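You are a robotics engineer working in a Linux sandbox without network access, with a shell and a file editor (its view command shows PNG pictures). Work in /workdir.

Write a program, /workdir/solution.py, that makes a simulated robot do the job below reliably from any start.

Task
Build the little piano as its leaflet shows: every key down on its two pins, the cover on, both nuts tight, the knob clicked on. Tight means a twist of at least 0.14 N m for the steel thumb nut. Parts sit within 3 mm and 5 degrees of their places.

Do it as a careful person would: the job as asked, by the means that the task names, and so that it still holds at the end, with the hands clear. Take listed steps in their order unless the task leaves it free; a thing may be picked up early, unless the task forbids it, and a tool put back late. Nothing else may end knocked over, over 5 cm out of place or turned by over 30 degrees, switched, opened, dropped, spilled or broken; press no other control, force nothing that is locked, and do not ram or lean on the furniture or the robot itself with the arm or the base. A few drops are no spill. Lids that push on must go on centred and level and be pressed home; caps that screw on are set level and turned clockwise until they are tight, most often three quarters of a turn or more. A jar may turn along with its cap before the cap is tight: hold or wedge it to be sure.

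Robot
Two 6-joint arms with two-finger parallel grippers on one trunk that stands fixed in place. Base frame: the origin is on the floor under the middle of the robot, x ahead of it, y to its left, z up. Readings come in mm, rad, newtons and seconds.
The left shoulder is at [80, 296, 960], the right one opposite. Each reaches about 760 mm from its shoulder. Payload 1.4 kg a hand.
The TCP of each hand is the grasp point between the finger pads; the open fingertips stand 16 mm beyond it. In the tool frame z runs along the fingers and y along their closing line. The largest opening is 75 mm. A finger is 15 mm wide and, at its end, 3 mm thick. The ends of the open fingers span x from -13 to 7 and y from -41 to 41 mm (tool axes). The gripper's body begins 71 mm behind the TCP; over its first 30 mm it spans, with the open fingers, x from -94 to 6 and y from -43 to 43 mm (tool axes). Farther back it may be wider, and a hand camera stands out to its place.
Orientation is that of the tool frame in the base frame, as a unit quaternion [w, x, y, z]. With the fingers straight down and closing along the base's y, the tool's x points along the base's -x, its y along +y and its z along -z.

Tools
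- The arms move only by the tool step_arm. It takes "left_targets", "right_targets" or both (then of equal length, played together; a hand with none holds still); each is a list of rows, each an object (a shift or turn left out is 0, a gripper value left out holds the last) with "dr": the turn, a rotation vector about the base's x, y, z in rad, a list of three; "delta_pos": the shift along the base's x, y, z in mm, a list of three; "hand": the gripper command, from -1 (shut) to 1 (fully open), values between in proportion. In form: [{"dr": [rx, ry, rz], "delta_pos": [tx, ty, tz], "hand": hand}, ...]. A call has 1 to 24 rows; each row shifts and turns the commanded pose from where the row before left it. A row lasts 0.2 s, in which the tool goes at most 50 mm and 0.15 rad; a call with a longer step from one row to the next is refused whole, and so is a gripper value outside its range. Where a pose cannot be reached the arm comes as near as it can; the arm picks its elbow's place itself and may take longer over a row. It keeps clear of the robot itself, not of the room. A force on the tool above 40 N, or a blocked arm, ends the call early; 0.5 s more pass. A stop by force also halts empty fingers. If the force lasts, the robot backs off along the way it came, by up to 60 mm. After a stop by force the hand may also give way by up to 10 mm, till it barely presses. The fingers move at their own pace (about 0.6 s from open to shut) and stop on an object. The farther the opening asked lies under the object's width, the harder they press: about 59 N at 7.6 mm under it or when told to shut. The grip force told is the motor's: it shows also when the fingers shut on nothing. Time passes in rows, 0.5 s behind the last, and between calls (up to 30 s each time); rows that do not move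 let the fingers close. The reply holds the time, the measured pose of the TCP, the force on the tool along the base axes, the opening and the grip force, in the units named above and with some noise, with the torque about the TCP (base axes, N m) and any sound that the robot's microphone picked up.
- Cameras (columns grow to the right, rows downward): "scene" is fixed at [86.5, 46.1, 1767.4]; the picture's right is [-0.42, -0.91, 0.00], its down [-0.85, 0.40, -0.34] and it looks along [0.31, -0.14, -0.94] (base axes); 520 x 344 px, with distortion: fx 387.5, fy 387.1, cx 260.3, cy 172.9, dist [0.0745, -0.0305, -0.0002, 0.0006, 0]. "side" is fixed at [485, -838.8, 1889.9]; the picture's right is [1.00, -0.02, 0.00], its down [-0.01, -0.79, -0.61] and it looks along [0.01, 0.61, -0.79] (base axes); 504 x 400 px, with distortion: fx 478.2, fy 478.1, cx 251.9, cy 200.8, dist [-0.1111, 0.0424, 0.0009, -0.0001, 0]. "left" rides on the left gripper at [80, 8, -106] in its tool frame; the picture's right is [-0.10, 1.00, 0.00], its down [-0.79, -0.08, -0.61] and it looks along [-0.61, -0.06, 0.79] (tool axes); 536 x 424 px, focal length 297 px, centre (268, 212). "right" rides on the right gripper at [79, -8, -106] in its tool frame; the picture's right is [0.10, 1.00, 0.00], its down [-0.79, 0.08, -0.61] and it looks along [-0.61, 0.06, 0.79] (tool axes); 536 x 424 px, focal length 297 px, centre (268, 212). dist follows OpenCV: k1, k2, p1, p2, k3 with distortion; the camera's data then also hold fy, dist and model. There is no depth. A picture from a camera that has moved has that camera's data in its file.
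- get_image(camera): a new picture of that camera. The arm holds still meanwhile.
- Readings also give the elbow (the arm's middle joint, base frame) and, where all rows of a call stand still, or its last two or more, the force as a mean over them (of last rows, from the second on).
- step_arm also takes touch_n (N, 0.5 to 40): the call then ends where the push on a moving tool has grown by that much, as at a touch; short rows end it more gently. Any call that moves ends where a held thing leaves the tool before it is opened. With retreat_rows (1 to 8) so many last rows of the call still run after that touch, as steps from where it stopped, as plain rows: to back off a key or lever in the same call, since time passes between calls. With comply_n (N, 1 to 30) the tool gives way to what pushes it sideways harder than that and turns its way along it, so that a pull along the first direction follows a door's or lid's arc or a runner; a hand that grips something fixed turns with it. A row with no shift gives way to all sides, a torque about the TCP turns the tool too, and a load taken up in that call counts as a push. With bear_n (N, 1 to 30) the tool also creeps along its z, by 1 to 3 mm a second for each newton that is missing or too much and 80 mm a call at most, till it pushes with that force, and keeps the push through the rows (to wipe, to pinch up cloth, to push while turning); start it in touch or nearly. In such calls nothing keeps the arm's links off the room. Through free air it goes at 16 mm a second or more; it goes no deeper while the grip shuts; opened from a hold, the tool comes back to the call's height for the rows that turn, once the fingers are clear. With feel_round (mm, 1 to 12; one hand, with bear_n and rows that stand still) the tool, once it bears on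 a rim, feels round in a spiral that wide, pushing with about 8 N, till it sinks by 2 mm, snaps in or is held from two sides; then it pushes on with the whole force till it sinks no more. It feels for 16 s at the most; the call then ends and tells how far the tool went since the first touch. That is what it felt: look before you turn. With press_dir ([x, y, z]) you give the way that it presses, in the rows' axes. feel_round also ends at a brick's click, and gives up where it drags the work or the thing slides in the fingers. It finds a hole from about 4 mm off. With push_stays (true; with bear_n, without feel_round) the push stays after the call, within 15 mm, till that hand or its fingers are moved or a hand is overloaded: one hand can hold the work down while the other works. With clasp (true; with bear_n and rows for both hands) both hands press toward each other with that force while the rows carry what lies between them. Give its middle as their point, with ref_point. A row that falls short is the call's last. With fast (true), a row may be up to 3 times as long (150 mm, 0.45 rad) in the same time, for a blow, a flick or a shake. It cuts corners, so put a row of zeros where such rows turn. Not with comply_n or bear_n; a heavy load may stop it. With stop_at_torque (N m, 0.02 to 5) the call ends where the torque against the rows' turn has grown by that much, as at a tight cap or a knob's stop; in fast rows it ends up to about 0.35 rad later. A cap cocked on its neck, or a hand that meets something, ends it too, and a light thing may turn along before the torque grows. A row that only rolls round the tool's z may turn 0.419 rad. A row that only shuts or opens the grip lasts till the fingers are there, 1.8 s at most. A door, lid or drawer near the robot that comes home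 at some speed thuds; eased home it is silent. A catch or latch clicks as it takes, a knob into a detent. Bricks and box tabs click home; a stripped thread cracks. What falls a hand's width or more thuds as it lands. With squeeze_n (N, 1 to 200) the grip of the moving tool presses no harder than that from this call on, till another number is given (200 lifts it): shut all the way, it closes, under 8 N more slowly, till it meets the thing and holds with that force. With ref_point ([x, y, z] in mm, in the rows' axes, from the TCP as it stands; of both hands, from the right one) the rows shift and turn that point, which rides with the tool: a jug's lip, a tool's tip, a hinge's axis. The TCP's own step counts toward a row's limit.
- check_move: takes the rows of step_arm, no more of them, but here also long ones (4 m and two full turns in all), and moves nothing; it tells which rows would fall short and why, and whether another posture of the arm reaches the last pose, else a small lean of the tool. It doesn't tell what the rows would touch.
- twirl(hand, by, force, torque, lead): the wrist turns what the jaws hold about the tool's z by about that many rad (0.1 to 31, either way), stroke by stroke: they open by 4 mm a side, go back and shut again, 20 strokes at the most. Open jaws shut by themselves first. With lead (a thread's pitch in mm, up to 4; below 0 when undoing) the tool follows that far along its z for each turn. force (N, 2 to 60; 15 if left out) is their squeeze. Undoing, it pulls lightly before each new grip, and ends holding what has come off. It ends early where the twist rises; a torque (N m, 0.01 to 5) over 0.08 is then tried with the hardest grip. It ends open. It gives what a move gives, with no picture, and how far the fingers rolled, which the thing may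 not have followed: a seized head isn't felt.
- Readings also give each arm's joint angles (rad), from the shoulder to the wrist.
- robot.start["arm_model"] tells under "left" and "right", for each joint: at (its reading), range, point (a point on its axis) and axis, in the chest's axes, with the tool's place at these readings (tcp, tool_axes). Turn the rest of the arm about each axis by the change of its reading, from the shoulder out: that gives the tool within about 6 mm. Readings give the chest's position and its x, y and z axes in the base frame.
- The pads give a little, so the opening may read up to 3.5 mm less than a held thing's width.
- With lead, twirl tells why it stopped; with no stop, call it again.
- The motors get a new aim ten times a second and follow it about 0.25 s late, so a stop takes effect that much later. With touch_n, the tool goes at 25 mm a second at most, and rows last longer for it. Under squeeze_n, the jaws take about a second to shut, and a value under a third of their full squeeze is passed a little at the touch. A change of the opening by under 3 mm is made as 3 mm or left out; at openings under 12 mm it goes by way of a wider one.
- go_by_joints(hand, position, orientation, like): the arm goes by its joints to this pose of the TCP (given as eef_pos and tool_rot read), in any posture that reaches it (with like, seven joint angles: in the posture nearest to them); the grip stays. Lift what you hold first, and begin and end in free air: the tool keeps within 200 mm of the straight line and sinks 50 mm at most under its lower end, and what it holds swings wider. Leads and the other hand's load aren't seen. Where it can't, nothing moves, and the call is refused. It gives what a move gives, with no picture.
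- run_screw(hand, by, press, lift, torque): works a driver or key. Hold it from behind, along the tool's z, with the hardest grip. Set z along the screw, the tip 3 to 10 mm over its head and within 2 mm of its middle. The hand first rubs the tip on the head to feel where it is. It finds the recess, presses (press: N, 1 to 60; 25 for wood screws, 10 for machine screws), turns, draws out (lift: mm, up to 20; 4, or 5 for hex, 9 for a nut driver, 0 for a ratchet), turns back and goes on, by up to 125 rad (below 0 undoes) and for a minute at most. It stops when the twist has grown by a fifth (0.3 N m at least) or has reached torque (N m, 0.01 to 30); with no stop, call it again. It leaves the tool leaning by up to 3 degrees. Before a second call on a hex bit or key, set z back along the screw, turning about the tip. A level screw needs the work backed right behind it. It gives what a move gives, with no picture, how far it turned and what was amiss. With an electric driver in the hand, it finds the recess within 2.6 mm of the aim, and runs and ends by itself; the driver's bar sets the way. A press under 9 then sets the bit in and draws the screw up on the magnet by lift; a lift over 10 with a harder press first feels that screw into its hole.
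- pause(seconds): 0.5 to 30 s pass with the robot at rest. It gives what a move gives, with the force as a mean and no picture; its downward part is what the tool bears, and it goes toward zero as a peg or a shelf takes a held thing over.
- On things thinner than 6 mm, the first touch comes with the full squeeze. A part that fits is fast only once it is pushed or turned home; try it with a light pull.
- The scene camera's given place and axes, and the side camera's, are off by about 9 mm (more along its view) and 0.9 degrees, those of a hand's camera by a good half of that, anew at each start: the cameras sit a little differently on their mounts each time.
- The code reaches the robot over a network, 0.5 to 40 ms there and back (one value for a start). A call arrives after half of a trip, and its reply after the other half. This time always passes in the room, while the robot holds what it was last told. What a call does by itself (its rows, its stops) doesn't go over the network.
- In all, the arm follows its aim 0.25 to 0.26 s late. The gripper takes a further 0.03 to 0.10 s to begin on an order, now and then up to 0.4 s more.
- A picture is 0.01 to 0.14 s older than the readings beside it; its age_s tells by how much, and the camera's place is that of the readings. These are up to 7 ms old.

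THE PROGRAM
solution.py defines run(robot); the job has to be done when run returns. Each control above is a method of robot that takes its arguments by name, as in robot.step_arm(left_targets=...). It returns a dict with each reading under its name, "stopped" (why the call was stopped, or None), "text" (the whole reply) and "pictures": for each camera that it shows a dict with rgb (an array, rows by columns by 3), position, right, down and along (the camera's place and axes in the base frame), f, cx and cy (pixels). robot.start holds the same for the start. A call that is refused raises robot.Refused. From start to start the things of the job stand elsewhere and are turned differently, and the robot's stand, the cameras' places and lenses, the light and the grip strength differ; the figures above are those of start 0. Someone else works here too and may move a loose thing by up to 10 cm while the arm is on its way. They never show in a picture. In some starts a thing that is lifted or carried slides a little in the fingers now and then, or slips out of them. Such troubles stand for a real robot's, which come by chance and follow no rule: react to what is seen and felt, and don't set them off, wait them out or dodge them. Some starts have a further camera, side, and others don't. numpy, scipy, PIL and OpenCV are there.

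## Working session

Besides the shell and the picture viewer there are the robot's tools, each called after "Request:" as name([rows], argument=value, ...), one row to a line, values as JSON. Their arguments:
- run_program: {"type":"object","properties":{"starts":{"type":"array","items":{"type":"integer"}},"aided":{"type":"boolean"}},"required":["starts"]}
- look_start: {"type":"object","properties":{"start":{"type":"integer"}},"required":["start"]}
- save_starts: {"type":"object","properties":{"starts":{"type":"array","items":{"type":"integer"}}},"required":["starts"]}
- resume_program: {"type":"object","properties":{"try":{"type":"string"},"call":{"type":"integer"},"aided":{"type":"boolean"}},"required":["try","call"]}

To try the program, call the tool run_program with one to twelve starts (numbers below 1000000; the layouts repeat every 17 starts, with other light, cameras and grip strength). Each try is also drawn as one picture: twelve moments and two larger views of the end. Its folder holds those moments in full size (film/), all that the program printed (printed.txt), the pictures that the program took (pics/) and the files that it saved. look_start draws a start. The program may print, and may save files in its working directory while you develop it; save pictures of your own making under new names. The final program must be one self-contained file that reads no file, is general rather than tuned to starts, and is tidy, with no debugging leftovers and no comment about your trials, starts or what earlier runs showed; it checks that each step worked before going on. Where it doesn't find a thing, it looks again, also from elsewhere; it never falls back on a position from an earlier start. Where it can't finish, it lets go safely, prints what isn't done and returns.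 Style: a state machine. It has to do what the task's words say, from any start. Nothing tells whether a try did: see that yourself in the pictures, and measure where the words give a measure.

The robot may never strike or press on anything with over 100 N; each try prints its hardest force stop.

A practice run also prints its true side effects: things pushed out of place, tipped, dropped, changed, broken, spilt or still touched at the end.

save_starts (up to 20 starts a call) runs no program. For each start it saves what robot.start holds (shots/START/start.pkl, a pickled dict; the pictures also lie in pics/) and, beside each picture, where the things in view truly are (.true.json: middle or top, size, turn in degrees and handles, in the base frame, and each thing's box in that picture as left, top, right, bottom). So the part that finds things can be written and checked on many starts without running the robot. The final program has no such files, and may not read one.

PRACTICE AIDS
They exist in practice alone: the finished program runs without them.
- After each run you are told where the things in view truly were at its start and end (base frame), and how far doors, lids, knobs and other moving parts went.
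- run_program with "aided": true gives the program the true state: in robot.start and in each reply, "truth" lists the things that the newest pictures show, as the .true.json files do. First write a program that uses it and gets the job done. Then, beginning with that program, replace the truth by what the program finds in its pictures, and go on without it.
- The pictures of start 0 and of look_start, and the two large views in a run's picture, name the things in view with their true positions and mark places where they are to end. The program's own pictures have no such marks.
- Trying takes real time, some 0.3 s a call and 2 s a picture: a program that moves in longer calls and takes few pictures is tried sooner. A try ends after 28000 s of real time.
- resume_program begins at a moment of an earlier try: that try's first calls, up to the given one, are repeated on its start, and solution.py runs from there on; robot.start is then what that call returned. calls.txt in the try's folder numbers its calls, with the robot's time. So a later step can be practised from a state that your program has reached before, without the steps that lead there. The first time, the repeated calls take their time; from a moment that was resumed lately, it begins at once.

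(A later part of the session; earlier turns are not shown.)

```bash
cd /workdir; cat src/g_plan.py
```

```text
# --------------------------------------------------------------------------
# The leaflet's steps, the ways to hold each part, and which of them will do
# --------------------------------------------------------------------------
# A part meets its pins, stud or shaft `catch` mm over its seat and is let go `drop` mm over it.
Step = namedtuple("Step", "shape seat catch drop")
STEPS = (
    [Step(shape, pose((x, PIN_ROW, BOARD)), PIN_TOP - BOARD, 9.0)
     for shape, x in zip((KEY_C, KEY_D, KEY_E, KEY_C, KEY_D, KEY_D, KEY_E, KEY_TOP), WHITE_X)]
    + [Step(BLACK, pose((x, PIN_ROW, BOARD)), PIN_TOP - BOARD, 8.0) for x in BLACK_X]
    + [Step(COVER, pose((0, STUDS[0][1], TOWER - 11)), STUD_TOP - TOWER, 5.0)]
    + [Step(NUT, pose((*stud, TOWER + 3)), STUD_TOP - TOWER - 3, 7.5) for stud in STUDS]
    + [Step(KNOB, pose((*SHAFT, CHEEK + 1)), SHAFT_TOP - CHEEK - 1, 0.7)])

# A grip is the tool's pose in the thing's frame as the fingers shut, and once they have turned
# the thing square. Only an exact one serves to seat a part.
GRIP = np.dtype([("pose", float, (4, 4)), ("square", float, (4, 4)),
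                 ("width", float), ("cost", float), ("exact", bool)])
PITCHES = {-15: 0.6, 0: 0.2, 12: 0.0, 24: 0.1, 35: 0.5, 45: 1.5}
ROUND_PITCHES = {-28: 1.5, -15: 0.6, 0: 0.0, 15: 0.2, 30: 0.5, 45: 1.5}
ALONG_X, ALONG_Y = (0, 180), (90, -90)
PLAY_TO_PICK, PLAY_TO_SEAT = 14.0, 7.0
SPINS = np.array([0, 40, -40, 80, -80]) * DEG


def grips_at(place, width, headings, cost=0.0, pitches=PITCHES, exact=40, roll=0):
    """Grips with the fingertips at a place; up to the pitch `exact` they serve to seat the part."""
    grips = []
    for heading, (pitch, dislike), side in itertools.product(headings, pitches.items(), {roll, -roll}):
        rotation = tool_turn(heading * DEG, pitch * DEG)
        lowest = (FINGER[2:4] * (1, 0, 1) @ rotation[2]).min()
        pad = rotation @ (0, 0, 9) * (1, 1, 0)
        square = pose(place - pad - lowest * UP, rotation)
        centre = place + 3 * UP
        rolled = pose(centre, tool_turn(heading * DEG, pitch * DEG, side * DEG) @ rotation.T) @ shifted(square, -centre)
        grips.append((rolled, square, width, cost + dislike, abs(pitch) <= exact and not roll))
    return np.array(grips, GRIP)


def white_grips(shape):
    left, right = shape.boxes[1, :, 0]
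    return [grips_at(((left + right) / 2, -42, 5), right - left, ALONG_Y),
            grips_at((0, -84, 5), 20, ALONG_Y, 0.7),
            grips_at(((left + right) / 2, -42, 6.5), right - left, ALONG_Y, 2.0, roll=14)]


GRIPS = {shape: np.concatenate(grips) for shape, grips in {
    **{shape: white_grips(shape) for shape in WHITES},
    BLACK: [grips_at((0, -38, 6), 10.2, ALONG_Y), grips_at((0, -54, 6), 10.2, ALONG_Y, 0.5),
            grips_at((0, 10, 4), 10.2, ALONG_Y, 0.8, exact=-1),
            grips_at((0, -40, 7), 10.2, ALONG_Y, 1.5, roll=15), grips_at((0, -40, 10), 10.2, ALONG_Y, 2.5, roll=28)],
    COVER: [grips_at((x, 0, 6), 50, ALONG_X, abs(x) / 80, exact=40 if abs(x) < 70 else -1)
            for x in (-95, -62, -21, 10, 62, 95)],
    NUT: [grips_at((0, 0, 4), 20.6, [0], pitches=ROUND_PITCHES, exact=0)],
    KNOB: [grips_at((0, 0, 4), 22, [0], pitches=ROUND_PITCHES, exact=15)],
    CASE: [grips_at((x, y, z), width, ALONG_Y, cost)
           for x, width in ((-103.6, 36.8), (96.6, 22.8)) for y, z, cost in ((88, 28.5, 0), (6, 15, 0))]
    + [grips_at((x, 103, 28.5), 50, ALONG_X, 0.3) for x in (-110, 96)]
    + [grips_at((x, 125.35, 28), 5.3, ALONG_X, 0.5) for x in (-60, 60)]
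    + [grips_at((*stud, 44), 20.6, ALONG_Y, 3.0) for stud in STUDS],
}.items()}

TOUCH_POINTS = {**{shape: [(0, -88, 12), (shape.boxes[1, :, 0].mean(), 4, 12)] for shape in WHITES},
                BLACK: [(0, 4, 12)], NUT: [(0, 0, 15)], KNOB: [(0, 0, 17)],
                COVER: [(x, -5, 14) for x in (-76, 0, 76)]}

# A way to hold a thing: an arm, the tool's pose in the thing's frame, and the number of the grip.
Hold = namedtuple("Hold", "arm pose number")


class Planner:
    def __init__(self, bench):
        self.bench, self.arms = bench, bench.arms
        corners = np.vstack([carry(t.pose, t.shape.outline(5)) for t in bench.things])
        self.area = ConvexHull(corners[:, :2]).equations

    @staticmethod
    def tools(arm, shape, at, phase="pose", spins=SPINS):
        """Tool poses by pose, grip and, for a round thing, by how it is taken to be turned."""
        at = np.reshape(at, (-1, 1, 4, 4))
        if not shape.turns:
            heading = np.arctan2(*(at[:, 0, :2, 3] - arm.kinematics.base[:2]).T[::-1])
            at = pose(at[..., :3, 3], turn(2, heading[:, None] + spins))
        return at[:, None] @ GRIPS[shape][phase][:, None]

    @staticmethod
    def strain(arm, tools, least=0.05):
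        """A cost for poses, and those over them, that leave the joints little room."""
        room = np.minimum(*(arm.model.angles_for(shifted(tools, h * UP))[1] for h in (0, 40)))
        return np.where(room > least, 0.12 / np.maximum(room, least), np.inf)

    def costs(self, arm, shape, at, solids, play, phase="pose", spins=SPINS):
        """The cost of each grip on a thing among solids, and the tool pose for it."""
        tools, grips = self.tools(arm, shape, at, phase, spins)[0], GRIPS[shape]
        costs = self.strain(arm, tools)
        for width in np.unique(grips["width"]):
            which = np.isfinite(costs) & (grips["width"] == width)[:, None]
            if which.any():
                _, wide, near = self.bench.clearance(arm, tools[which], min(width + play, OPEN), solids)
                costs[which] += np.where((wide > 6) & (near > 0.7), 1 / np.maximum(near, 1) + 4 / np.maximum(wide, 6), np.inf)
        costs += 0.01 * np.arange(costs.shape[1])
        return costs.min(1) + grips["cost"], tools[np.arange(len(tools)), costs.argmin(1)]

    def pick_costs(self, arm, thing, at=None, phase="pose"):
        solids = self.bench.solids([] if thing is self.bench.case else [thing])
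        costs, tools = self.costs(arm, thing.shape, thing.pose if at is None else at, solids, PLAY_TO_PICK, phase)
        for hold in thing.failed_holds if at is None else ():
            if hold.arm is arm and hold.number is not None:
                costs += 2.5 * (GRIPS[thing.shape]["pose"][:, :3, 2] @ GRIPS[thing.shape]["pose"][hold.number, :3, 2] > 0.99)
        return costs, tools

    def seat_costs(self, arm, step, case=None):
        case = self.bench.case.pose if case is None else case
        before = STEPS[:[s is step for s in STEPS].index(True)]
        solids = [(CASE, case)] + [(s.shape, case @ s.seat) for s in before]
        costs, tools = self.costs(arm, step.shape, case @ shifted(step.seat, step.drop * UP), solids, PLAY_TO_SEAT,
                                  spins=SPINS[:3] if step.shape is NUT else SPINS)
        return np.where(GRIPS[step.shape]["exact"], costs, np.inf), tools

    def can_seat(self, step, case=None):
        return any(np.isfinite(self.seat_costs(arm, step, case)[0]).any() for arm in self.arms)

    def direct(self, step, things):
        """The cheapest thing and hold that go straight to the seat, or None."""
        best = np.inf, None
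        for arm in self.arms:
            seating = self.seat_costs(arm, step)[0]
            for thing in things if np.isfinite(seating).any() else ():
                costs, tools = self.pick_costs(arm, thing)
                k = np.argmin(costs + 2 * seating)
                if costs[k] + 2 * seating[k] < best[0]:
                    hold = Hold(arm, inv(thing.pose) @ tools[k], k)
                    best = costs[k] + 2 * seating[k], (thing, hold)
        return best[1]

    def inside(self, shape, poses, margin=0.0):
        """Which poses keep the shape on the patch of table where the kit lay."""
        return (carry(poses, shape.outline())[..., :2] @ self.area[:, :2].T + self.area[:, 2] < margin).all((1, 2))

    def in_the_way(self, thing, paths, margin):
        """For each path of the thing: which loose parts it would touch, and whether it is open at all."""
        others = [t for t in self.bench.parts if t.loose and t is not thing]
        walls = self.bench.fixtures() + [(t.shape, t.pose) for t in [self.bench.case] if t is not thing]
        touched = []
        for solid in [(t.shape, t.pose) for t in others] + walls:
            gaps = outline_gaps(thing.shape, paths, [solid])
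            touched.append(gaps[:, 1:].min(1) < np.minimum(margin, gaps[:, 0] - 0.5))
        touched = np.array(touched).T
        return [list(itertools.compress(others, row)) for row in touched], ~touched[:, len(others):].any(1)

    def free_spots(self, thing, keep_off=()):
        """Poses on the table that are clear of all else, and what it costs to take the thing to each."""
        shape, rng = thing.shape, self.bench.rng
        middles = np.c_[rng.uniform((150, -650), (650, 650), (6000, 2)), np.full(6000, TABLE)]
        spots = pose(middles, turn(2, rng.uniform(-math.pi, math.pi, 6000))) @ pose(-shape.middle)
        spots = spots[self.inside(shape, spots)]
        lying = [(t.shape, t.pose) for t in self.bench.things if t.loose and t is not thing]
        gaps = outline_gaps(shape, spots, lying + self.bench.fixtures() + list(keep_off))
        spots, gaps = spots[gaps > 12][:500], np.minimum(gaps[gaps > 12][:500], 40)
        return spots, 25 / gaps + np.linalg.norm(spots[:, :3, 3] - thing.pose[:3, 3], axis=1) / 400

    def resting_spot(self, arm):
        """A free spot where the arm can lay down what it holds, or None."""
        thing = arm.held
        spots, costs = self.free_spots(thing)
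        tools = spots @ inv(thing.grip)
        _, wide, near = self.bench.clearance(arm, tools, min(arm.width + PLAY_TO_PICK, OPEN), self.bench.solids([thing]))
        costs = np.where((wide > 6) & (near > 3), costs + self.strain(arm, tools), np.inf)
        return spots[costs.argmin()] if np.isfinite(costs).any() else None

    def ferry(self, thing, step=None, keep_off=()):
        """A hold and a free spot to which it takes the thing, from where it best goes on to its seat."""
        shape, picks = thing.shape, [self.pick_costs(arm, thing) for arm in self.arms]
        if not any(np.isfinite(costs).any() for costs, _ in picks):
            return None
        spots, total = self.free_spots(thing, keep_off)
        strains = [self.strain(arm, self.tools(arm, shape, spots, "square"), 0.12).min(2) for arm in self.arms]
        there = np.hstack([strain + costs for strain, (costs, _) in zip(strains, picks)]).min(1)
        wanted = [2 * self.seat_costs(arm, step)[0] if step else GRIPS[shape]["cost"] for arm in self.arms]
        onward = np.minimum(np.hstack([s + w for s, w in zip(strains, wanted)]).min(1), 20)
        total += there + onward - np.isfinite(np.hstack(strains)).mean(1)
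        for i in np.argsort(total)[:min(40, np.isfinite(total).sum())]:
            layings = [self.pick_costs(arm, thing, spots[i], "square") for arm in self.arms]
            if onward[i] < 20 and min((costs + w).min() for (costs, _), w in zip(layings, wanted)) > onward[i] + 1.5:
                continue
            both = np.array([pick[0] + laying[0] for pick, laying in zip(picks, layings)])
            side, k = np.unravel_index(both.argmin(), both.shape)
            if np.isfinite(both[side, k]):
                hold = Hold(self.arms[side], inv(thing.pose) @ picks[side][1][k], k)
                return hold, layings[side][1][k] @ inv(squared(shape, hold))
        return None

    def touch(self, arm, thing, point):
        """The easiest tool pose that sets the shut fingertips on a point of a thing, with its cost."""
        heading = math.atan2(*(point - arm.kinematics.base)[1::-1])
        tilts, spins = np.array(list(itertools.product((-35, -20, 0, 20, 35, 44, 52), (0, 45, -45, 90, -90)))).T * DEG
        tools = fingertips_at(point, turn(2, heading) @ turn(1, -tilts) @ turn(2, spins) @ FINGERS_DOWN)
        _, wide, near = self.bench.clearance(arm, tools, SHUT, self.bench.solids([thing]))
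        costs = np.where((wide > 4) & (near > 2), self.strain(arm, tools, 0.01) + tilts ** 2 + 0.2 * np.abs(spins), np.inf)
        return costs.min(), tools[costs.argmin()]

    def fetch(self, thing):
        """For a part that no grip reaches: a fingertip on it and a pull, its path and the parts in the way."""
        best = np.inf, None
        pulls = np.concatenate([length * turn(2, np.arange(0, 360, 20) * DEG)[:, :, 0] for length in (45, 80)])
        for arm, point in itertools.product(self.arms, carry(thing.pose, TOUCH_POINTS[thing.shape])):
            cost, tool = self.touch(arm, thing, point)
            if np.isinf(cost):
                continue
            paths = trails(thing, point, pulls)
            shifts = slides(thing, np.c_[pulls, 0 * pulls[:, 0]], 7)
            blockers, is_open = self.in_the_way(thing, np.concatenate([paths, shifts], 1), 8)
            tools = (shifts[:, 2::2] @ inv(thing.pose) @ tool).reshape(-1, 4, 4)
            _, wide, near = self.bench.clearance(arm, tools, SHUT, self.bench.solids([thing]))
            is_open &= ((wide > 2) & (near > 4)).reshape(len(pulls), -1).all(1)
            onward = np.min([(self.strain(a, self.tools(a, thing.shape, paths[:, -1])).min(2)
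                              + GRIPS[thing.shape]["cost"]).min(1) for a in self.arms], 0)
            far = np.linalg.norm((point + pulls - arm.kinematics.base)[:, :2], axis=1)
            costs = min(cost, 4) + np.minimum(onward, 5) + abs(far - 400) / 50 + [3 * len(b) for b in blockers]
            costs += 2 * (thing.shape is BLACK) * np.abs(unit(pulls) @ thing.pose[:3, 0])
            costs[~(is_open & self.inside(thing.shape, paths[:, -1], 25))] = np.inf
            i = costs.argmin()
            if costs[i] < best[0]:
                best = costs[i], (Hold(arm, inv(thing.pose) @ tool, None), pulls[i], paths[i], blockers[i])
        return best[1]

    def case_move(self, steps):
        """A short path for the case to where the steps can be done, and the parts in its way."""
        case, shifts = self.bench.case, np.arange(-180, 181, 20)
        moves = np.array(list(itertools.product(shifts, shifts, [0], np.arange(-45, 46, 15) * DEG)))
        moves = moves[self.inside(CASE, slides(case, moves, 2)[:, 1], 15)]
        ends = slides(case, moves, 2)[:, 1]
        strain = np.array([self.seat_strain(step, ends) for step in steps])
        moves, strain = (a[np.isfinite(strain[0])] for a in (moves, strain.T))
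        cost = np.linalg.norm(moves * (1, 1, 0, 130), axis=1) / 60 + 4 * np.minimum(strain, 1.5).max(1)
        cost += 4 * np.isinf(strain).sum(1)
        order = np.argsort(cost)[:250]
        paths = slides(case, moves[order], 7)
        blockers, is_open = self.in_the_way(case, paths, 15)
        cost = cost[order] + [1.5 * len(things) for things in blockers]
        for i in np.argsort(cost):
            if is_open[i] and self.can_seat(steps[0], paths[i, -1]):
                return paths[i], blockers[i]
        return None

    def seat_strain(self, step, cases):
        """The least strain of seating a part, reach alone considered, for many poses of the case."""
        grips = GRIPS[step.shape]
        return np.min([np.where(grips["exact"] & (grips["cost"] < 1), self.strain(
            arm, self.tools(arm, step.shape, cases @ step.seat, spins=SPINS[:3]), 0.12).min(2), np.inf).min(1) for arm in self.arms], 0)

    def case_hold(self, path):
        """The hold that takes the case farthest along a path, and the pose that it gets to."""
        case, best = self.bench.case, (np.inf, None)
        heading = unit(carry(path[-1], CASE.middle) - case.middle)
        for arm in self.arms:
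            costs, tools = self.pick_costs(arm, case)
            for k in np.nonzero(np.isfinite(costs))[0]:
                hold = Hold(arm, inv(case.pose) @ tools[k], k)
                along = path @ hold.pose
                free = np.isfinite(self.strain(arm, along)) & (self.bench.clearance(arm, along, OPEN)[1] > 0)
                last = np.argmin(np.r_[free, False]) - 1
                lever = tools[k, :3, 3] - case.middle
                cost = costs[k] - last + abs(np.cross(lever, heading)[2]) / 80 - lever @ heading / 200
                if last > 0 and cost < best[0]:
                    best = cost, (hold, path[last])
        return best[1]


def squared(shape, hold):
    """The tool's pose in the frame of a held thing, once the fingers have turned it square."""
    grip = GRIPS[shape][hold.number]
    return hold.pose @ inv(grip["pose"]) @ grip["square"]


def slides(thing, moves, count):
    """Paths on which a thing shifts, and turns about its middle, by each move (x, y, 0, yaw)."""
    moves = moves[:, None] * np.linspace(0, 1, count)[:, None]
    return pose(thing.middle + moves[..., :3], turn(2, moves[..., 3])) @ shifted(thing.pose, -thing.middle)


def trails(thing, point, pulls, count=7):
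    """Paths on which a thing trails behind a point of it that is pulled along each of the pulls."""
    arm = (thing.middle - point) * (1, 1, 0)
    behind, paths = point + np.tile(arm, (len(pulls), 1)), []
    for share in np.linspace(0, 1, count):
        ahead = point + share * pulls
        behind = ahead + unit(behind - ahead) * np.linalg.norm(arm)
        swing = np.arctan2(np.cross(arm, behind - ahead)[:, 2], (behind - ahead) @ arm + 1e-6)
        paths.append(pose(ahead, turn(2, swing * (np.linalg.norm(arm) > 15))) @ shifted(thing.pose, -point))
    return np.stack(paths, 1)


def outline_gaps(shape, poses, solids):
    """The least gap between the outline of a shape, at many poses, and those of the solids."""
    def gaps(points, t, outline):
        return box_distance(carry(t, points)[..., :2], outline[None, ::2, :2]).min(-1)

    return np.min([np.minimum(gaps(shape.rim(15), inv(at) @ poses, solid.outline()),
                              gaps(solid.outline(), inv(poses) @ at, shape.outline())) for solid, at in solids], 0)
```

```bash
cd /workdir; cat src/h_skills.py src/i_machine.py
```

```text
# --------------------------------------------------------------------------
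# What the hands do with a part
# --------------------------------------------------------------------------
TIGHT_TWIST = 0.36
RUNNING_SQUEEZE = 16
NUT_GRIP_HEIGHT = 21.0
NUT_OPENING = 38.0
SNAP_FORCE = 32.0


class Hands:
    def __init__(self, bench):
        self.bench = bench

    # ---- taking and laying down ------------------------------------------
    def reach_for(self, thing, hold, opening):
        """Brings the fingers over a thing, checking by eye that it lies as planned."""
        bench, arm, planned = self.bench, hold.arm, thing.pose
        bench.travel(arm, shifted(planned @ hold.pose, 40 * UP), opening)
        seen = thing in bench.look(arm)[1]
        if seen or not thing.misses:
            if np.abs(carry(thing.pose, thing.shape.outline()) - carry(planned, thing.shape.outline())).max() > 7:
                raise Trouble(f"the {thing.shape.name} does not lie as planned")
            arm.move(shifted(thing.pose @ hold.pose, 20 * UP), 5, rest=2)
            seen = thing in bench.look(arm)[1] or seen
        if not seen:
            raise Lost(thing)

    def shut_on(self, thing, hold, at):
        """Lowers the fingers beside a thing at a pose and grips it; returns its pose in the tool frame."""
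        arm, width = hold.arm, GRIPS[thing.shape]["width"][hold.number]
        if not arm.descend(at @ hold.pose):
            raise Trouble(f"the fingers did not get down beside the {thing.shape.name}")
        opening = arm.width
        arm.set_width(0, squeeze_n=FULL_SQUEEZE)
        if not width - 4 < arm.width < width + 2:
            found = arm.width
            arm.set_width(opening)
            raise Trouble(f"the grip on the {thing.shape.name} is {found:.0f} mm wide")
        miss = inv(hold.pose) @ inv(at) @ arm.tool
        miss[1, 3] = 0
        return inv(squared(thing.shape, hold) @ miss)

    def grasp(self, thing, hold):
        self.reach_for(thing, hold, min(GRIPS[thing.shape]["width"][hold.number] + PLAY_TO_PICK, OPEN))
        try:
            return self.shut_on(thing, hold, thing.pose)
        except Trouble:
            thing.doubt(4, 4 * DEG)
            raise

    def pick(self, thing, hold):
        hold.arm.take(thing, self.grasp(thing, hold))
        hold.arm.rise(25, 6, rest=2)
        self.look(hold.arm)

    def look(self, arm):
        """Looks at the bench and at how the held part lies in the fingers."""
        thing, view = arm.held, self.bench.photograph(arm)
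        guess, to_part = inv(arm.model.mount()) @ arm.first_grip, adjoint(inv(arm.first_grip) @ pose((0, 0, 9)))
        if thing.shape.turns:
            spreads = spread_of((1.2, 0.4, 0.8), (0.01, 0.02, 0.01)), spread_of((5, 0.6, 5), (0.015, 0.2, 0.015))
        else:
            spreads = spread_of((1.2, 0.4, 0.6), 0.003), spread_of((2, 0.6, 4), 0.003)
        fit, slid = (view.fit(thing.shape, guess, to_part @ spread @ to_part.T) for spread in spreads)
        if slid and trust(slid) > max(trust(fit) + 0.1 if fit else 0, 0.55):
            fit, arm.first_grip = slid, arm.model.mount() @ slid.pose
        if fit and trust(fit) > 0.45:
            thing.grip = arm.model.mount() @ fit.pose
        return self.bench.look(arm, view)[1]

    @staticmethod
    def let_go(arm, play=PLAY_TO_SEAT, height=35):
        """Opens a little and draws the fingers straight up."""
        arm.held = None
        arm.set_width(min(arm.width + play, OPEN))
        arm.glide(shifted(arm.tool, height * UP), 5, rest=2)

    def lay(self, arm, spot):
        thing = arm.held
        self.bench.fly(arm, shifted(spot @ inv(thing.grip), 25 * UP))
        self.look(arm)
        arm.descend(shifted(spot @ inv(thing.grip), -0.5 * UP))
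        thing.lay(thing.pose, 2, 2 * DEG)
        self.let_go(arm, PLAY_TO_PICK)
        self.bench.look(arm)

    # ---- seating ---------------------------------------------------------
    def over_seat(self, arm, step, height, offset=(0, 0)):
        """The tool pose that holds the part at a height over its seat."""
        seat = self.bench.case.pose @ shifted(step.seat, (*offset, height))
        if not step.shape.turns:
            seat = pose(seat[:3, 3], turn(2, arm.seat_yaw))
        return seat @ inv(arm.held.grip)

    def bring(self, arm, step, offset):
        """Brings the held part close over its seat and looks at both; the cover first peeks past it."""
        for height in (30, 14):
            aside = (0, -height - 26) if step.shape is COVER else (0, 0)
            goal = self.over_seat(arm, step, step.catch + height, np.add(offset, aside))
            if arm.model.angles_for(goal)[1] < 0:
                raise Trouble(f"the seat of the {step.shape.name} is out of reach in this grip")
            if np.linalg.norm((goal - arm.tool)[:2, 3]) > 65 or (goal[:3, :3] * arm.tool[:3, :3]).sum() < 2.95:
                self.bench.fly(arm, goal)
            else:
                arm.move(goal, 5, rest=2)
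            if self.bench.case not in self.look(arm):
                raise Lost(self.bench.case)
        if step.shape is COVER:
            arm.move(self.over_seat(arm, step, step.catch + 12, offset), 4, rest=2)
            self.look(arm)

    def off_seat(self, thing, step):
        """How far the bores of a part lie beside their places, and how high over them."""
        bores = step.shape.bores
        error = carry(thing.pose, bores) - carry(self.bench.case.pose @ step.seat, bores)
        return np.linalg.norm(error[:, :2], axis=1).max(), error[:, 2].max()

    def thread(self, arm, step):
        """Lowers the held part over its pins, studs or shaft till they guide it."""
        guided = step.catch - min(4.0, (step.catch - step.drop) / 2)
        for offset in ((0, 0), (0, 0), (0.8, 0), (-0.8, 0), (0, 0.8)):
            self.bring(arm, step, offset)
            arm.descend(self.over_seat(arm, step, step.drop, offset), step.catch - step.drop)
            for radius in (3.0, 5.0, None):
                self.look(arm)
                beside, height = self.off_seat(arm.held, step)
                if beside > 4.5 or height < min(step.drop + 2, guided) or radius is None:
                    break
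                if height > guided:
                    arm.orbit(radius)
                else:
                    arm.rock(arm.held.pose[:3, 3], 2.5 * DEG if step.shape is not COVER else 0.7 * DEG)
                arm.descend(self.over_seat(arm, step, step.drop, offset), step.catch + 5)
            if beside < 3.5 and height < guided:
                return
            arm.relax()
            arm.rise(step.catch + 20 - height, 4)
        raise Trouble(f"the {step.shape.name} does not go into its seat")

    def press_down(self, thing, hold):
        """Presses the shut fingertips on a part on the case; returns how high it lies over its seat."""
        arm = hold.arm
        spot = carry(thing.pose, (*carry(hold.pose, (0, 0, 9))[:2], thing.shape.height))
        goal = fingertips_at(spot, arm.tool[:3, :3])
        for radius in (3.0, 4.5, None):
            arm.move(shifted(goal, 18 * UP), 4, width=0, rest=2)
            arm.glide(shifted(goal, -arm.give(4.0) * UP), 2.5, rest=2)
            height = (arm.tool - goal)[2, 3]
            if height < 2 or radius is None:
                break
            arm.orbit(radius)
        arm.move(shifted(goal, 32 * UP), 6, rest=2)
        return height

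    def measure(self, arm, view, thing):
        """How far the bores of a part on the case are seen from their places; None if it is not seen."""
        guess = inv(arm.camera) @ thing.pose
        tilt = 0.03 if thing.shape.turns else 0.003
        fit = view.fit(thing.shape, guess, spread_of((0.6, 0.6, 4), (tilt, tilt, tilt / 3)),
                       self.bench.hiding(arm.camera, [thing]))
        if not fit or trust(fit) < 0.5:
            return None
        return np.linalg.norm(carry(fit.pose, thing.shape.bores) - carry(guess, thing.shape.bores), axis=1).max()

    def snap_on(self, arm):
        """Pushes the held knob down, harder and harder, till it is heard to snap."""
        while not any(sound in arm.sounds for sound in ("snap", "click")):
            if arm.force[2] > SNAP_FORCE or -arm.lead[2] > arm.give(SNAP_FORCE + 4):
                break
            if not arm.nudge(-arm.give(2.5) * UP, rest=2):
                break
        arm.play(list(np.linspace(arm.aim, arm.stance.q, 5)[1:]), rest=1)
        return any(sound in arm.sounds for sound in ("snap", "click"))

    # ---- screwing --------------------------------------------------------
    def sweep(self, arm, nut):
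        """Upright tool poses round a nut, clockwise as far as there is room, and which of them is the present one."""
        centre = carry(nut.pose, NUT_GRIP_HEIGHT * UP)
        heading = math.atan2(*(centre - arm.kinematics.base)[1::-1])
        tools = pose(centre, tool_turn(heading + np.arange(120, -121, -7.5) * DEG))
        room, wide, _ = self.bench.clearance(arm, tools, NUT_OPENING)
        now = np.argmax(tools[:, :3, 0] @ arm.tool[:3, 0])
        shut_off = np.r_[-1, np.nonzero((room < 0.07) | (wide < 4))[0], len(tools)]
        first, last = shut_off[shut_off < now].max() + 1, shut_off[shut_off > now].min()
        return tools[first:last], now - first

    def wrench(self, arm, nut, angle):
        """Turns the gripped nut on by small steps and at most an angle; True once it takes the full twist."""
        arm.set_width(0, squeeze_n=FULL_SQUEEZE)
        twists = [0.0]
        for count in range(int(angle / (1.5 * DEG))):
            arm.sway(np.zeros((1, 3)), [-1.5 * DEG * UP], nut.middle)
            twists.append(arm.torque[2])
            if min(twists[-2:]) > TIGHT_TWIST or (count > 5 and max(twists[-3:]) < 0.1):
                break
        arm.relax()
        return min(twists[-2:]) > TIGHT_TWIST

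    def screw(self, arm, nut):
        """Turns a nut that the fingers hold on its stud clockwise, stroke by stroke, till it is tight."""
        turned = 0.0
        for _ in range(70):
            tools, now = self.sweep(arm, nut)
            arm.set_width(0, squeeze_n=RUNNING_SQUEEZE)
            if not 17 < arm.width < 23:
                raise Trouble(f"the grip on the nut is {arm.width:.0f} mm wide")
            start = arm.stance.q[5]
            tools[:, 2, 3] = arm.tool[2, 3] - arm.give(2.5)
            free = arm.play(list(arm.model.angles_for(tools[now + 1:])[0]), rest=1, stop_at_torque=0.12)
            left = (len(tools) - 1 - now) * 7.5 * DEG - (start - arm.stance.q[5])
            tight = (not free or arm.torque[2] > 0.15) and left > 0.1 and self.wrench(arm, nut, left)
            turned += start - arm.stance.q[5]
            arm.relax()
            arm.set_width(NUT_OPENING, squeeze_n=FULL_SQUEEZE)
            if tight or turned > 24 * math.pi:
                return tight
            self.bench.look(arm)
            tools, now = self.sweep(arm, nut)
            arm.play(list(arm.model.angles_for(tools[:now + 1][::-1])[0]), rest=1)
        return False

    # ---- sliding ---------------------------------------------------------
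    def slide_case(self, hold, goal):
        """Takes the case by a wall and slides it over the table."""
        arm, case = hold.arm, self.bench.case
        grip = self.grasp(case, hold)
        for _ in range(14):
            at = arm.tool @ grip
            shift, spin = (goal @ inv(grip) - arm.tool)[:3, 3] * (1, 1, 0), wrap(yaw_of(goal) - yaw_of(at))
            far = np.linalg.norm(shift) + 100 * abs(spin)
            if far < 8 or np.linalg.norm(arm.lead) > 45:
                break
            share = min(1, 25 / far)
            if not arm.glide(pose(arm.tool[:3, 3] + share * shift, turn(2, share * spin) @ arm.tool[:3, :3]), 4):
                break
        arm.relax()
        case.lay(arm.tool @ grip, 4, 3 * DEG)
        self.let_go(arm, PLAY_TO_PICK)
        if case not in self.bench.look(arm)[1]:
            raise Lost(case)

    def pull(self, thing, hold, pull, end):
        """Sets the shut fingertips on a part and draws it over the table."""
        arm, start = hold.arm, thing.pose
        self.reach_for(thing, hold, 0.0)
        arm.descend(thing.pose @ hold.pose)
        goal, force = shifted(arm.tool, pull), 6.0 if thing.shape is COVER else 3.0
        for _ in range(10):
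            rest = (goal - arm.tool)[:3, 3] * (1, 1, 0)
            if np.linalg.norm(rest) < 6 or (goal - arm.tool)[2, 3] > 7:
                break
            arm.nudge(np.clip(-arm.give(force) - arm.lead[2], -35, 3) * UP)
            arm.glide(shifted(arm.tool, rest * min(1, 18 / np.linalg.norm(rest))), 3)
        arm.relax()
        arm.rise(40, 6, rest=2)
        view = self.bench.photograph(arm)
        for guess in (end, shifted(start, pull / 2), start):
            thing.lay(guess, 14, 12 * DEG)
            thing.misses = 0
            if thing in self.bench.look(arm, view)[1]:
                thing.doubt(5, 3 * DEG)
                return
        raise Lost(thing)


# --------------------------------------------------------------------------
# The state machine
# --------------------------------------------------------------------------
class State(enum.Enum):
    ORIENT = "learn where the case and the arms are"
    SURVEY = "find the parts"
    CHOOSE = "choose the next move"
    MOVE_CASE = "slide the case within reach"
    FERRY = "carry a part to a handier spot"
    FETCH = "draw a part within reach"
    MOUNT = "take a part to its seat"
    SET_DOWN = "let a key or the cover down on its seat"
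    TIGHTEN = "screw a nut tight"
    PRESS = "press the knob home"
    PUT_BACK = "lay a held part down again"
    FIND_CASE = "find the case again"
    FINISH = "let go, clear the hands and tell what is not done"
    END = "end"


class Assembly:
    def __init__(self, robot):
        self.bench = Bench(robot)
        self.hands, self.planner = Hands(self.bench), None
        self.count, self.plan, self.troubles, self.focus, self.failure = 0, None, 0, None, None

    @property
    def step(self):
        return STEPS[self.count]

    def run(self, state=State.ORIENT):
        while state is not State.END:
            try:
                state = getattr(self, state.name.lower())()
            except Trouble as trouble:
                state = self.recover(state, trouble)

    def orient(self):
        bench = self.bench
        as_pictured = bench.find_case()
        case = bench.case
        for arm in sorted(bench.arms, key=lambda a: np.linalg.norm(a.kinematics.base - case.middle)):
            if not bench.calibrate(arm):
                raise Trouble(f"the {arm.side} hand's camera does not show the case")
            bench.scene_error = case.pose @ inv(as_pictured)
        bench.shots = None
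        return State.SURVEY

    def survey(self):
        if self.focus is None:
            self.bench.survey(self.bench.case.middle)
        else:
            self.bench.survey(self.focus, 120.0)
        self.planner = self.planner or Planner(self.bench)
        return State.CHOOSE

    def choose(self):
        if self.count == len(STEPS):
            return State.FINISH
        planner, step = self.planner, self.step
        needed = STEPS[self.count:] if step.shape is COVER else [step]
        if not all(planner.can_seat(s) for s in needed):
            return self.choose_case_move()
        things = [t for t in self.bench.parts if t.loose and t.shape is step.shape and t.sightings]
        if not things:
            raise Trouble(f"no {step.shape.name} was found")
        if plan := planner.direct(step, things):
            self.plan = plan
            return State.MOUNT
        return self.choose_relocation(things, step)

    def choose_case_move(self):
        move = self.planner.case_move(STEPS[self.count:])
        if move is None:
            raise Trouble(f"the seat of the {self.step.shape.name} is out of reach")
        path, blockers = move
        if blockers:
            return self.choose_relocation(blockers, None, [(CASE, at) for at in path])
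        self.plan = self.planner.case_hold(path)
        if self.plan is None:
            raise Trouble("the case is out of reach")
        return State.MOVE_CASE

    def choose_relocation(self, things, step, keep_off=(), depth=2):
        for thing in things:
            if plan := self.planner.ferry(thing, step, keep_off):
                self.plan = thing, *plan
                return State.FERRY
        for thing in things if depth else ():
            if plan := self.planner.fetch(thing):
                hold, pull, path, blockers = plan
                if blockers:
                    return self.choose_relocation(blockers, None, [(thing.shape, at) for at in path], depth - 1)
                self.plan = thing, hold, pull, path[-1]
                return State.FETCH
        raise Trouble(f"the {things[0].shape.name} is out of reach")

    def move_case(self):
        self.hands.slide_case(*self.plan)
        return State.CHOOSE

    def ferry(self):
        thing, hold, spot = self.plan
        self.hands.pick(thing, hold)
        self.hands.lay(hold.arm, spot)
        return State.CHOOSE

    def fetch(self):
        self.hands.pull(*self.plan)
        return State.CHOOSE

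    def mount(self):
        thing, hold = self.plan
        self.hands.pick(thing, hold)
        if not thing.shape.turns:
            costs, tools = self.planner.seat_costs(hold.arm, self.step)
            hold.arm.seat_yaw = yaw_of(tools[costs.argmin()] @ inv(hold.pose))
        return {NUT: State.TIGHTEN, KNOB: State.PRESS}.get(thing.shape, State.SET_DOWN)

    def put_on_case(self, thing):
        thing.holder.held = None
        thing.holder, thing.carrier, thing.seat = None, self.bench.case, self.step.seat

    def step_done(self):
        self.count, self.troubles, self.plan = self.count + 1, 0, None
        return State.CHOOSE

    def set_down(self):
        thing, hold = self.plan
        hands, arm = self.hands, hold.arm
        hands.thread(arm, self.step)
        self.put_on_case(thing)
        hands.let_go(arm, height=24)
        height = hands.press_down(thing, hold)
        if thing.shape is COVER:
            height = max(height, (hands.measure(arm, self.bench.look(arm)[0], thing) or 0) - 2)
        if -4 < height < 2:
            return self.step_done()
        if height < 0:
            raise Dropped(thing)
        arm.set_width(min(arm.held_width + PLAY_TO_SEAT + 2, OPEN))
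        arm.take(thing, hands.shut_on(thing, hold, shifted(thing.pose, max(height, self.step.drop) * UP)))
        arm.rise(25, 4)
        raise Trouble(f"the {thing.shape.name} stuck {height:.0f} mm over its seat")

    def tighten(self):
        nut, hold = self.plan
        if hold.arm.held:
            self.hands.thread(hold.arm, self.step)
            self.put_on_case(nut)
        tight = self.hands.screw(hold.arm, nut)
        hold.arm.rise(30, 5, rest=2)
        off = self.hands.measure(hold.arm, self.bench.look(hold.arm)[0], nut)
        if not tight or (off or 0) > 3:
            raise Trouble("the nut does not get tight on the cover")
        return self.step_done()

    def press(self):
        knob, hold = self.plan
        self.hands.thread(hold.arm, self.step)
        if not self.hands.snap_on(hold.arm):
            hold.arm.rise(25, 4)
            raise Trouble("the knob does not click on")
        self.put_on_case(knob)
        self.hands.let_go(hold.arm, PLAY_TO_PICK)
        return self.step_done()

    def put_back(self):
        for arm in self.bench.arms:
            if arm.held:
                spot = self.planner.resting_spot(arm)
                if spot is None:
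                    raise Trouble(f"there is no room to lay the {arm.held.shape.name} down")
                self.hands.lay(arm, spot)
        return State.FINISH if self.failure else State.CHOOSE

    def find_case(self):
        self.bench.find_case()
        return State.PUT_BACK

    def finish(self):
        for arm in self.bench.arms:
            self.bench.park(arm)
        if self.count < len(STEPS):
            print(f"Stopped because {self.failure}. Not done:", ", ".join(s.shape.name for s in STEPS[self.count:]))
        return State.END

    def recover(self, state, trouble):
        """Chooses the state that mends a trouble, or gives up after too many in one step."""
        bench = self.bench
        self.troubles += 1
        if state is State.FINISH or self.troubles > 14:
            return State.END
        if self.troubles > 10 or self.planner is None or state is State.TIGHTEN and not self.plan[1].arm.held:
            self.failure = self.failure or trouble
        if state in (State.MOUNT, State.FERRY):
            self.plan[0].failed_holds.append(self.plan[1])
        thing = getattr(trouble, "thing", None)
        if thing is bench.case and thing:
            return State.FIND_CASE
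        if thing:
            self.focus = thing.middle * (1, 1, 0) + TABLE * UP
            bench.parts.remove(thing)
            if thing.holder:
                thing.holder.held = None
        if any(arm.held for arm in bench.arms):
            return State.PUT_BACK
        if self.failure:
            return State.FINISH
        return State.SURVEY if thing or state is State.CHOOSE else State.CHOOSE


def run(robot):
    Assembly(robot).run()
```

```bash
cd /workdir; cat sub.py exp/rec.py dev.py bed.py t5.py u9.py w4.py nt.sh; ls runs | tail -20
```

```text
def sub(f,a,b,n=1):
    f='/workdir/src/'+f if not f.startswith(('/','exp')) else f
    s=open(f).read();assert s.count(a)>=1,(f,a);open(f,'w').write(s.replace(a,b) if n==0 else s.replace(a,b,n))
def subdef(f,name,new,indent='    '):
    """replace a whole def"""
    import re
    f='/workdir/src/'+f;L=open(f).read().split('\n');i=[k for k,l in enumerate(L) if l.startswith(f'{indent}def {name}(')];assert len(i)==1,(name,i);i=i[0];j=i+1
    while j<len(L) and (not L[j].strip() or L[j].startswith(indent+' ')): j+=1
    while not L[j-1].strip(): j-=1
    if L[i-1].strip().startswith('@'): i-=1
    L[i:j]=new.strip('\n').split('\n') if new else []
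    s='\n'.join(L)
    if not new: s=s.replace('\n\n\n'+indent+'def','\n\n'+indent+'def') if indent else s.replace('\n\n\n\n\n','\n\n\n')
    open(f,'w').write(s)


import pickle,time,traceback,sys,os,io
np.set_printoptions(suppress=True,linewidth=200,precision=2)
class Rec:
    def __init__(s,robot):
        s.base=0;s.r=robot;s.start=robot.start;s.Refused=robot.Refused;s.log=[('start',{},robot.start)];s.notes=[];s.t0=time.time();s.off=type(robot).__name__=='Off'
    def __getattr__(s,name):
        def call(**kw):
            try: o=getattr(s.r,name)(**kw)
            except s.Refused as e: s.log.append((name,kw,str(e)));raise
            s.log.append((name,kw,o))
            if o.get('stopped') and 'touch_n' not in kw: say('  stopped:',name,o['stopped'])
            return o
        return call
    def save(s):
        if not s.off: pickle.dump(s.log,open('log.pkl','wb'));open('notes.txt','w').write('\n'.join(s.notes))
REC=None
def say(*a,loud=False):
    f=io.StringIO();print(f'[{len(REC.log)-1+getattr(REC,"base",0)} {time.time()-REC.t0:.0f}s]',*[round(float(x),2) if isinstance(x,(float,np.floating)) else x for x in a],file=f,end='');REC.notes.append(f.getvalue())
    if loud or REC.off: print(f.getvalue())
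class _P(pickle.Pickler):
    def persistent_id(s,o):
        if isinstance(o,Rec): return 'robot'
        if isinstance(o,(Shape,type)):
            for k,v in globals().items():
                if v is o and (isinstance(o,Shape) or o.__module__==Rec.__module__): return k
class _U(pickle.Unpickler):
    def persistent_load(s,k): return REC if k=='robot' else globals()[k]
def checkpoint(b):
    if not REC.off: _P(open(f'ck{len(REC.log)-1}.pkl','wb')).dump(b)
    say('checkpoint')
def restore(f): return _U(open(f,'rb')).load()
def run(robot):
    global REC
    REC=Rec(robot)
    try: main(REC)
    except Exception as e:
        if REC.off: raise
        print(traceback.format_exc()[-900:])
    finally: REC.save()
import glob,pickle,sys,time,json
import numpy as np
np.set_printoptions(suppress=True,linewidth=200,precision=2)
from mont import mont
for _f in sorted(glob.glob('/workdir/src/*.py')): exec(compile(open(_f).read(),_f,'exec'))
def drawfit(im,view,shape,at,others=(),sc=2,col=(0,255,0)):
    s,_=view.visible(shape,at,others)
    if len(s):
        for u in (view.project(view.trace(s,at)[0])+.5)*sc-.5: cv2.circle(im,tuple((u*16).astype(int).tolist()),14,col,-1,cv2.LINE_AA,4)
def canvas(view,sc=2,g=0.75):
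    return cv2.resize((255*(view.rgb[...,::-1]/255)**g).astype(np.uint8),None,fx=sc,fy=sc,interpolation=cv2.INTER_CUBIC)
def label(im,view,p,t,sc=2):
    u=view.project(p)*sc;return (im.shape[1]-int(u[0]),im.shape[0]-int(u[1])),t
def truth(s):
    th={}
    for f in glob.glob(f'/workdir/shots/{s%17}/pics/*.true.json'):
        for t in json.load(open(f))['things']: th[(t['name'],tuple(t['centre']))]=t
    return list(th.values())
def truepose(t,shape):
    return flat_pose(*t['centre'][:2],740,t['yaw']*DEG)@pose(-shape.middle)
exec(open('/workdir/exp/rec.py').read())
def load(d,ck=None):
    import re
    L=pickle.load(open(d+'/log.pkl','rb'))
    ck=ck or max(glob.glob(d+'/ck*.pkl'),key=lambda f:int(re.findall(r'ck(\d+)',f)[0]))
    return L,restore(ck)
def views(L,b,lo=0,hi=10**9):
    """yields (call,arm,view) with arm.stance set"""
    for a in b.arms: a.read(L[0][2])
    for i,(n,kw,o) in enumerate(L):
        if isinstance(o,str): continue
        if 'left_eef_pos' in o:
            for a in b.arms: a.read(o)
        if n=='get_image' and kw['camera'] in('left','right') and lo<=i<=hi:
            a=b.arms[kw['camera']=='right'];v=View(o['pictures'][a.side]);v.mask_gripper(a.model.mount(),a.width);yield i,a,v
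def up(im,t=''):
    im=cv2.rotate(im,cv2.ROTATE_180);cv2.putText(im,str(t),(3,14),0,.5,(0,255,255),1);return im
from dev import *
class Fake:
    def __init__(s,n): s.start=pickle.load(open(f'/workdir/shots/{n}/start.pkl','rb'))
LEAF={}
def make(n,seed=None):
    rng=np.random.default_rng(seed);b=Bench(Fake(n));T=truth(n);cf=f'/workdir/v/leaf{n}.pkl'
    tc=[t for t in T if 'case' in t['name']][0];b.case=Thing(b.belief,CASE,truepose(tc,CASE))
    if not os.path.exists(cf):
        p=b.robot.start['pictures']['scene'];v=View(p);pickle.dump(v.locate(LEAFLET,camera_pose(p),table_spots(b.case.pose[:2,3],420,8),(),b.case.pose[:3,3]),open(cf,'wb'))
    b.leaflet=pickle.load(open(cf,'rb'))
    if b.leaflet is None: b.leaflet=load('runs/014_start5')[1].leaflet
    W=[KEY_C,KEY_D,KEY_E,KEY_C,KEY_D,KEY_D,KEY_E,KEY_TOP]
    for t in T:
        s=W.pop(rng.integers(len(W))) if 'white piano' in t['name'] and W else {'black piano key':BLACK,'grey key cover':COVER,'steel thumb nut':NUT}.get(t['name'])
        if s: b.parts.append(Thing(b.belief,s,truepose(t,s)))
    for t in b.parts: t.sightings=1
    P=Planner(b)
    while b.missing():
        s=b.missing()[0];at=flat_pose(*rng.uniform((150,-550),(700,550)),TABLE,rng.uniform(0,6.3))
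        if P.inside(s,at[None])[0] and outline_gaps(s,at[None],b.solids())[0]>25: b.parts.append(Thing(b.belief,s,at));b.parts[-1].sightings=1
    if seed is not None:
        for a in b.arms:
            for ix in (a.model.offset,a.model.footing): b.belief.mean[ix]=b.belief.first_sigma[ix]*rng.standard_normal(6)*.8
    return b,P
def draw(b,P,extra=(),t=''):
    im=np.full((400,560,3),255,np.uint8);f=lambda p:np.c_[280-p[:,1]*.4,390-p[:,0]*.4].astype(np.int32)
    for s,at in b.fixtures(): cv2.polylines(im,[f(carry(at,s.outline()))],True,(200,150,0))
    for x in b.things: cv2.polylines(im,[f(carry(x.pose,x.shape.outline()))],True,(0,0,255) if x is b.case else (0,0,0) if x.shape is BLACK else (0,140,0));cv2.circle(im,tuple(f(x.pose[None,:3,3])[0].tolist()),1,(0,0,0))
    for s,at in extra: cv2.polylines(im,[f(carry(at,s.outline()))],True,(255,0,255))
    for a in b.arms: cv2.circle(im,tuple(f(a.kinematics.base[None])[0].tolist()),int(490*.4),(200,200,200))
    cv2.putText(im,str(t),(3,14),0,.5,(0,0,0),1);return im
if __name__=='__main__':
    ims=[]
    for n in range(17):
        b,P=make(n);t0=time.time()
        seats=''.join('.LRB'[sum(np.isfinite(P.seat_costs(a,s)[0]).any()<<k for k,a in enumerate(b.arms))] for s in STEPS)
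        no=[t for t in b.things if not any(np.isfinite(P.pick_costs(a,t)[0]).any() for a in b.arms)]
        print(n,seats,b.case.middle[:2].round(),round(yaw_of(b.case.pose)/DEG),[(t.shape.name[:5],int(min(np.linalg.norm((t.middle-a.kinematics.base)[:2]) for a in b.arms))) for t in no],round(time.time()-t0,1))
        ims.append(cv2.resize(draw(b,P,[(t.shape,t.pose) for t in no],n),None,fx=.7,fy=.7,interpolation=cv2.INTER_AREA))
    cv2.imwrite('v/a.png',mont(ims,4))
from bed import *
for n in [int(x) for x in sys.argv[2:]] or range(17):
    b,P=make(n,None if sys.argv[1]=='-' else n+int(sys.argv[1]));m=Assembly.__new__(Assembly);m.bench=b;m.planner=P;m.count=0;t0=time.time();out=[]
    for it in range(70):
        try: s=m.choose()
        except Trouble as e: out.append(f'!!{m.count} {e}');break
        p=m.plan
        if s is State.FINISH: break
        if s is State.MOUNT: p[0].carrier=b.case;p[0].seat=m.step.seat;m.count+=1;out.append(p[1].arm.side[0].upper())
        if s is State.FERRY: p[0].lay(p[2],1,.01);out.append('f' if p[0].shape is m.step.shape else 'c')
        if s is State.FETCH: p[0].lay(p[3],1,.01);out.append(f'<{p[0].shape.name[:3]}{180-tilt_of(p[1].pose)/DEG:.0f}>')
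        if s is State.MOVE_CASE: out.append(f'M({np.linalg.norm(carry(p[1],CASE.middle)-b.case.middle):.0f},{wrap(yaw_of(p[1])-yaw_of(b.case.pose))/DEG:.0f})');b.case.lay(p[1],1,.01)
    print(n,''.join(out),round(time.time()-t0),flush=True)
# crops round given case points in pictures where they show
from dev import *
import re
def cks(d): return sorted((int(re.findall(r'ck(\d+)',f)[0]),f) for f in glob.glob(d+'/ck*.pkl'))
def allviews(run,lo=0,hi=10**9):
    d=glob.glob('runs/'+run+'*')[0];L=pickle.load(open(d+'/log.pkl','rb'));C=cks(d)
    for (n0,f),(n1,_) in zip(C,C[1:]+[(len(L),0)]):
        if n1<lo or n0>hi: continue
        m=restore(f);b=m.bench
        for i,a,v in views(L,b,max(n0,lo),min(n1,hi)):
            a.model.begin_picture(a.stance);yield i,m,a,v
def crop(v,p,r=28,sc=4):
    u=v.project(p);M=np.array([[-sc,0,sc*(u[0]+r)],[0,-sc,sc*(u[1]+r)]],float)
    return cv2.warpAffine((255*(v.rgb[...,::-1]/255)**.8).astype(np.uint8),M,(2*r*sc,2*r*sc),flags=cv2.INTER_CUBIC),M
if __name__=='__main__':
  ims=[]
  for run,lo,hi,k in (('020_start38',900,1600,5),('020_start39',400,730,5),('020_start45',300,650,4),('020_start37',600,1200,5),('020_start42',800,1400,5)):
    got=[]
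    for i,m,a,v in allviews(run,lo,hi):
        b=m.bench;ex=inv(a.camera)@b.case.pose
        for p in [(*STUDS[0],STUD_TOP-3),(*STUDS[1],STUD_TOP-3),(*SHAFT,SHAFT_TOP-3)]:
            q=carry(ex,p)
            if q[2]>40 and np.linalg.norm(q)<200 and v.shows(q[None])[0]: got.append((i,crop(v,q,20,4)[0]))
    for j in np.linspace(0,len(got)-1,k*2).astype(int): im=got[j][1].copy();cv2.putText(im,f'{run[-2:]} {got[j][0]}',(2,12),0,.4,(0,255,255));ims.append(im)
  cv2.imwrite('v/a.png',mont(ims,10))
from u9 import *
def lean(b,a,v,key):
    guess=inv(a.camera)@key.pose
    f=v.fit(key.shape,guess,spread_of(.3,(.002,.002,1.5*DEG)),b.hiding(a.camera,[key]))
    return f,(pose_twist(inv(guess)@f.pose) if f else None)
ims=[]
for run,idx in(('020_start43',(1063,1065,1067,1083)),('020_start42',(637,639,657)),('020_start37',(678,680,544,546,548)),('020_start34',(983,985)),('020_start38',(626,628,630))):
    for i,m,a,v in allviews(run,min(idx)-1,max(idx)):
        if i not in idx: continue
        b=m.bench;f=b.sight(a,v,b.case)
        if f: b.belief.absorb(*sighting_equation(a.model,a.stance,b.case,f))
        m.choose();t,h=m.plan;t.holder=a;t.grip=inv(h.pose)
        K=sorted([k for k in b.parts if k.carrier and k.shape in WHITES and abs(k.seat[0,3]-m.step.seat[0,3])<33],key=lambda k:k.seat[0,3]);o=[];im=canvas(v,2)
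        for k in K:
            f,d=lean(b,a,v,k)
            if f: o.append(f'{k.seat[0,3]-m.step.seat[0,3]:.0f}: {d[5]/DEG:.1f} (s{f.support:.2f} v{f.seen:.2f})');drawfit(im,v,k.shape,f.pose,b.hiding(a.camera,[k]),2)
        t.holder=None;print(run[-2:],i,m.count,'  '.join(o));ims.append(up(im,i)[250:750,300:780])
cv2.imwrite('v/a.png',cv2.resize(mont(ims[1::2][:6],3),None,fx=1,fy=1))
cat runs/$1*/notes.txt | sed 's/ [0-9]*s\]/]/; s/  */ /g; s/\[ /[/g; s/ \]/]/g' | cut -c1-${2:-120}; echo
017_start1
018_start11
018_start13
018_start16
018_start19
018_start2
018_start33
019_start19
020_start34
020_start37
020_start38
020_start39
020_start40
020_start41
020_start42
020_start43
020_start44
020_start45
020_start46
020_start48
```

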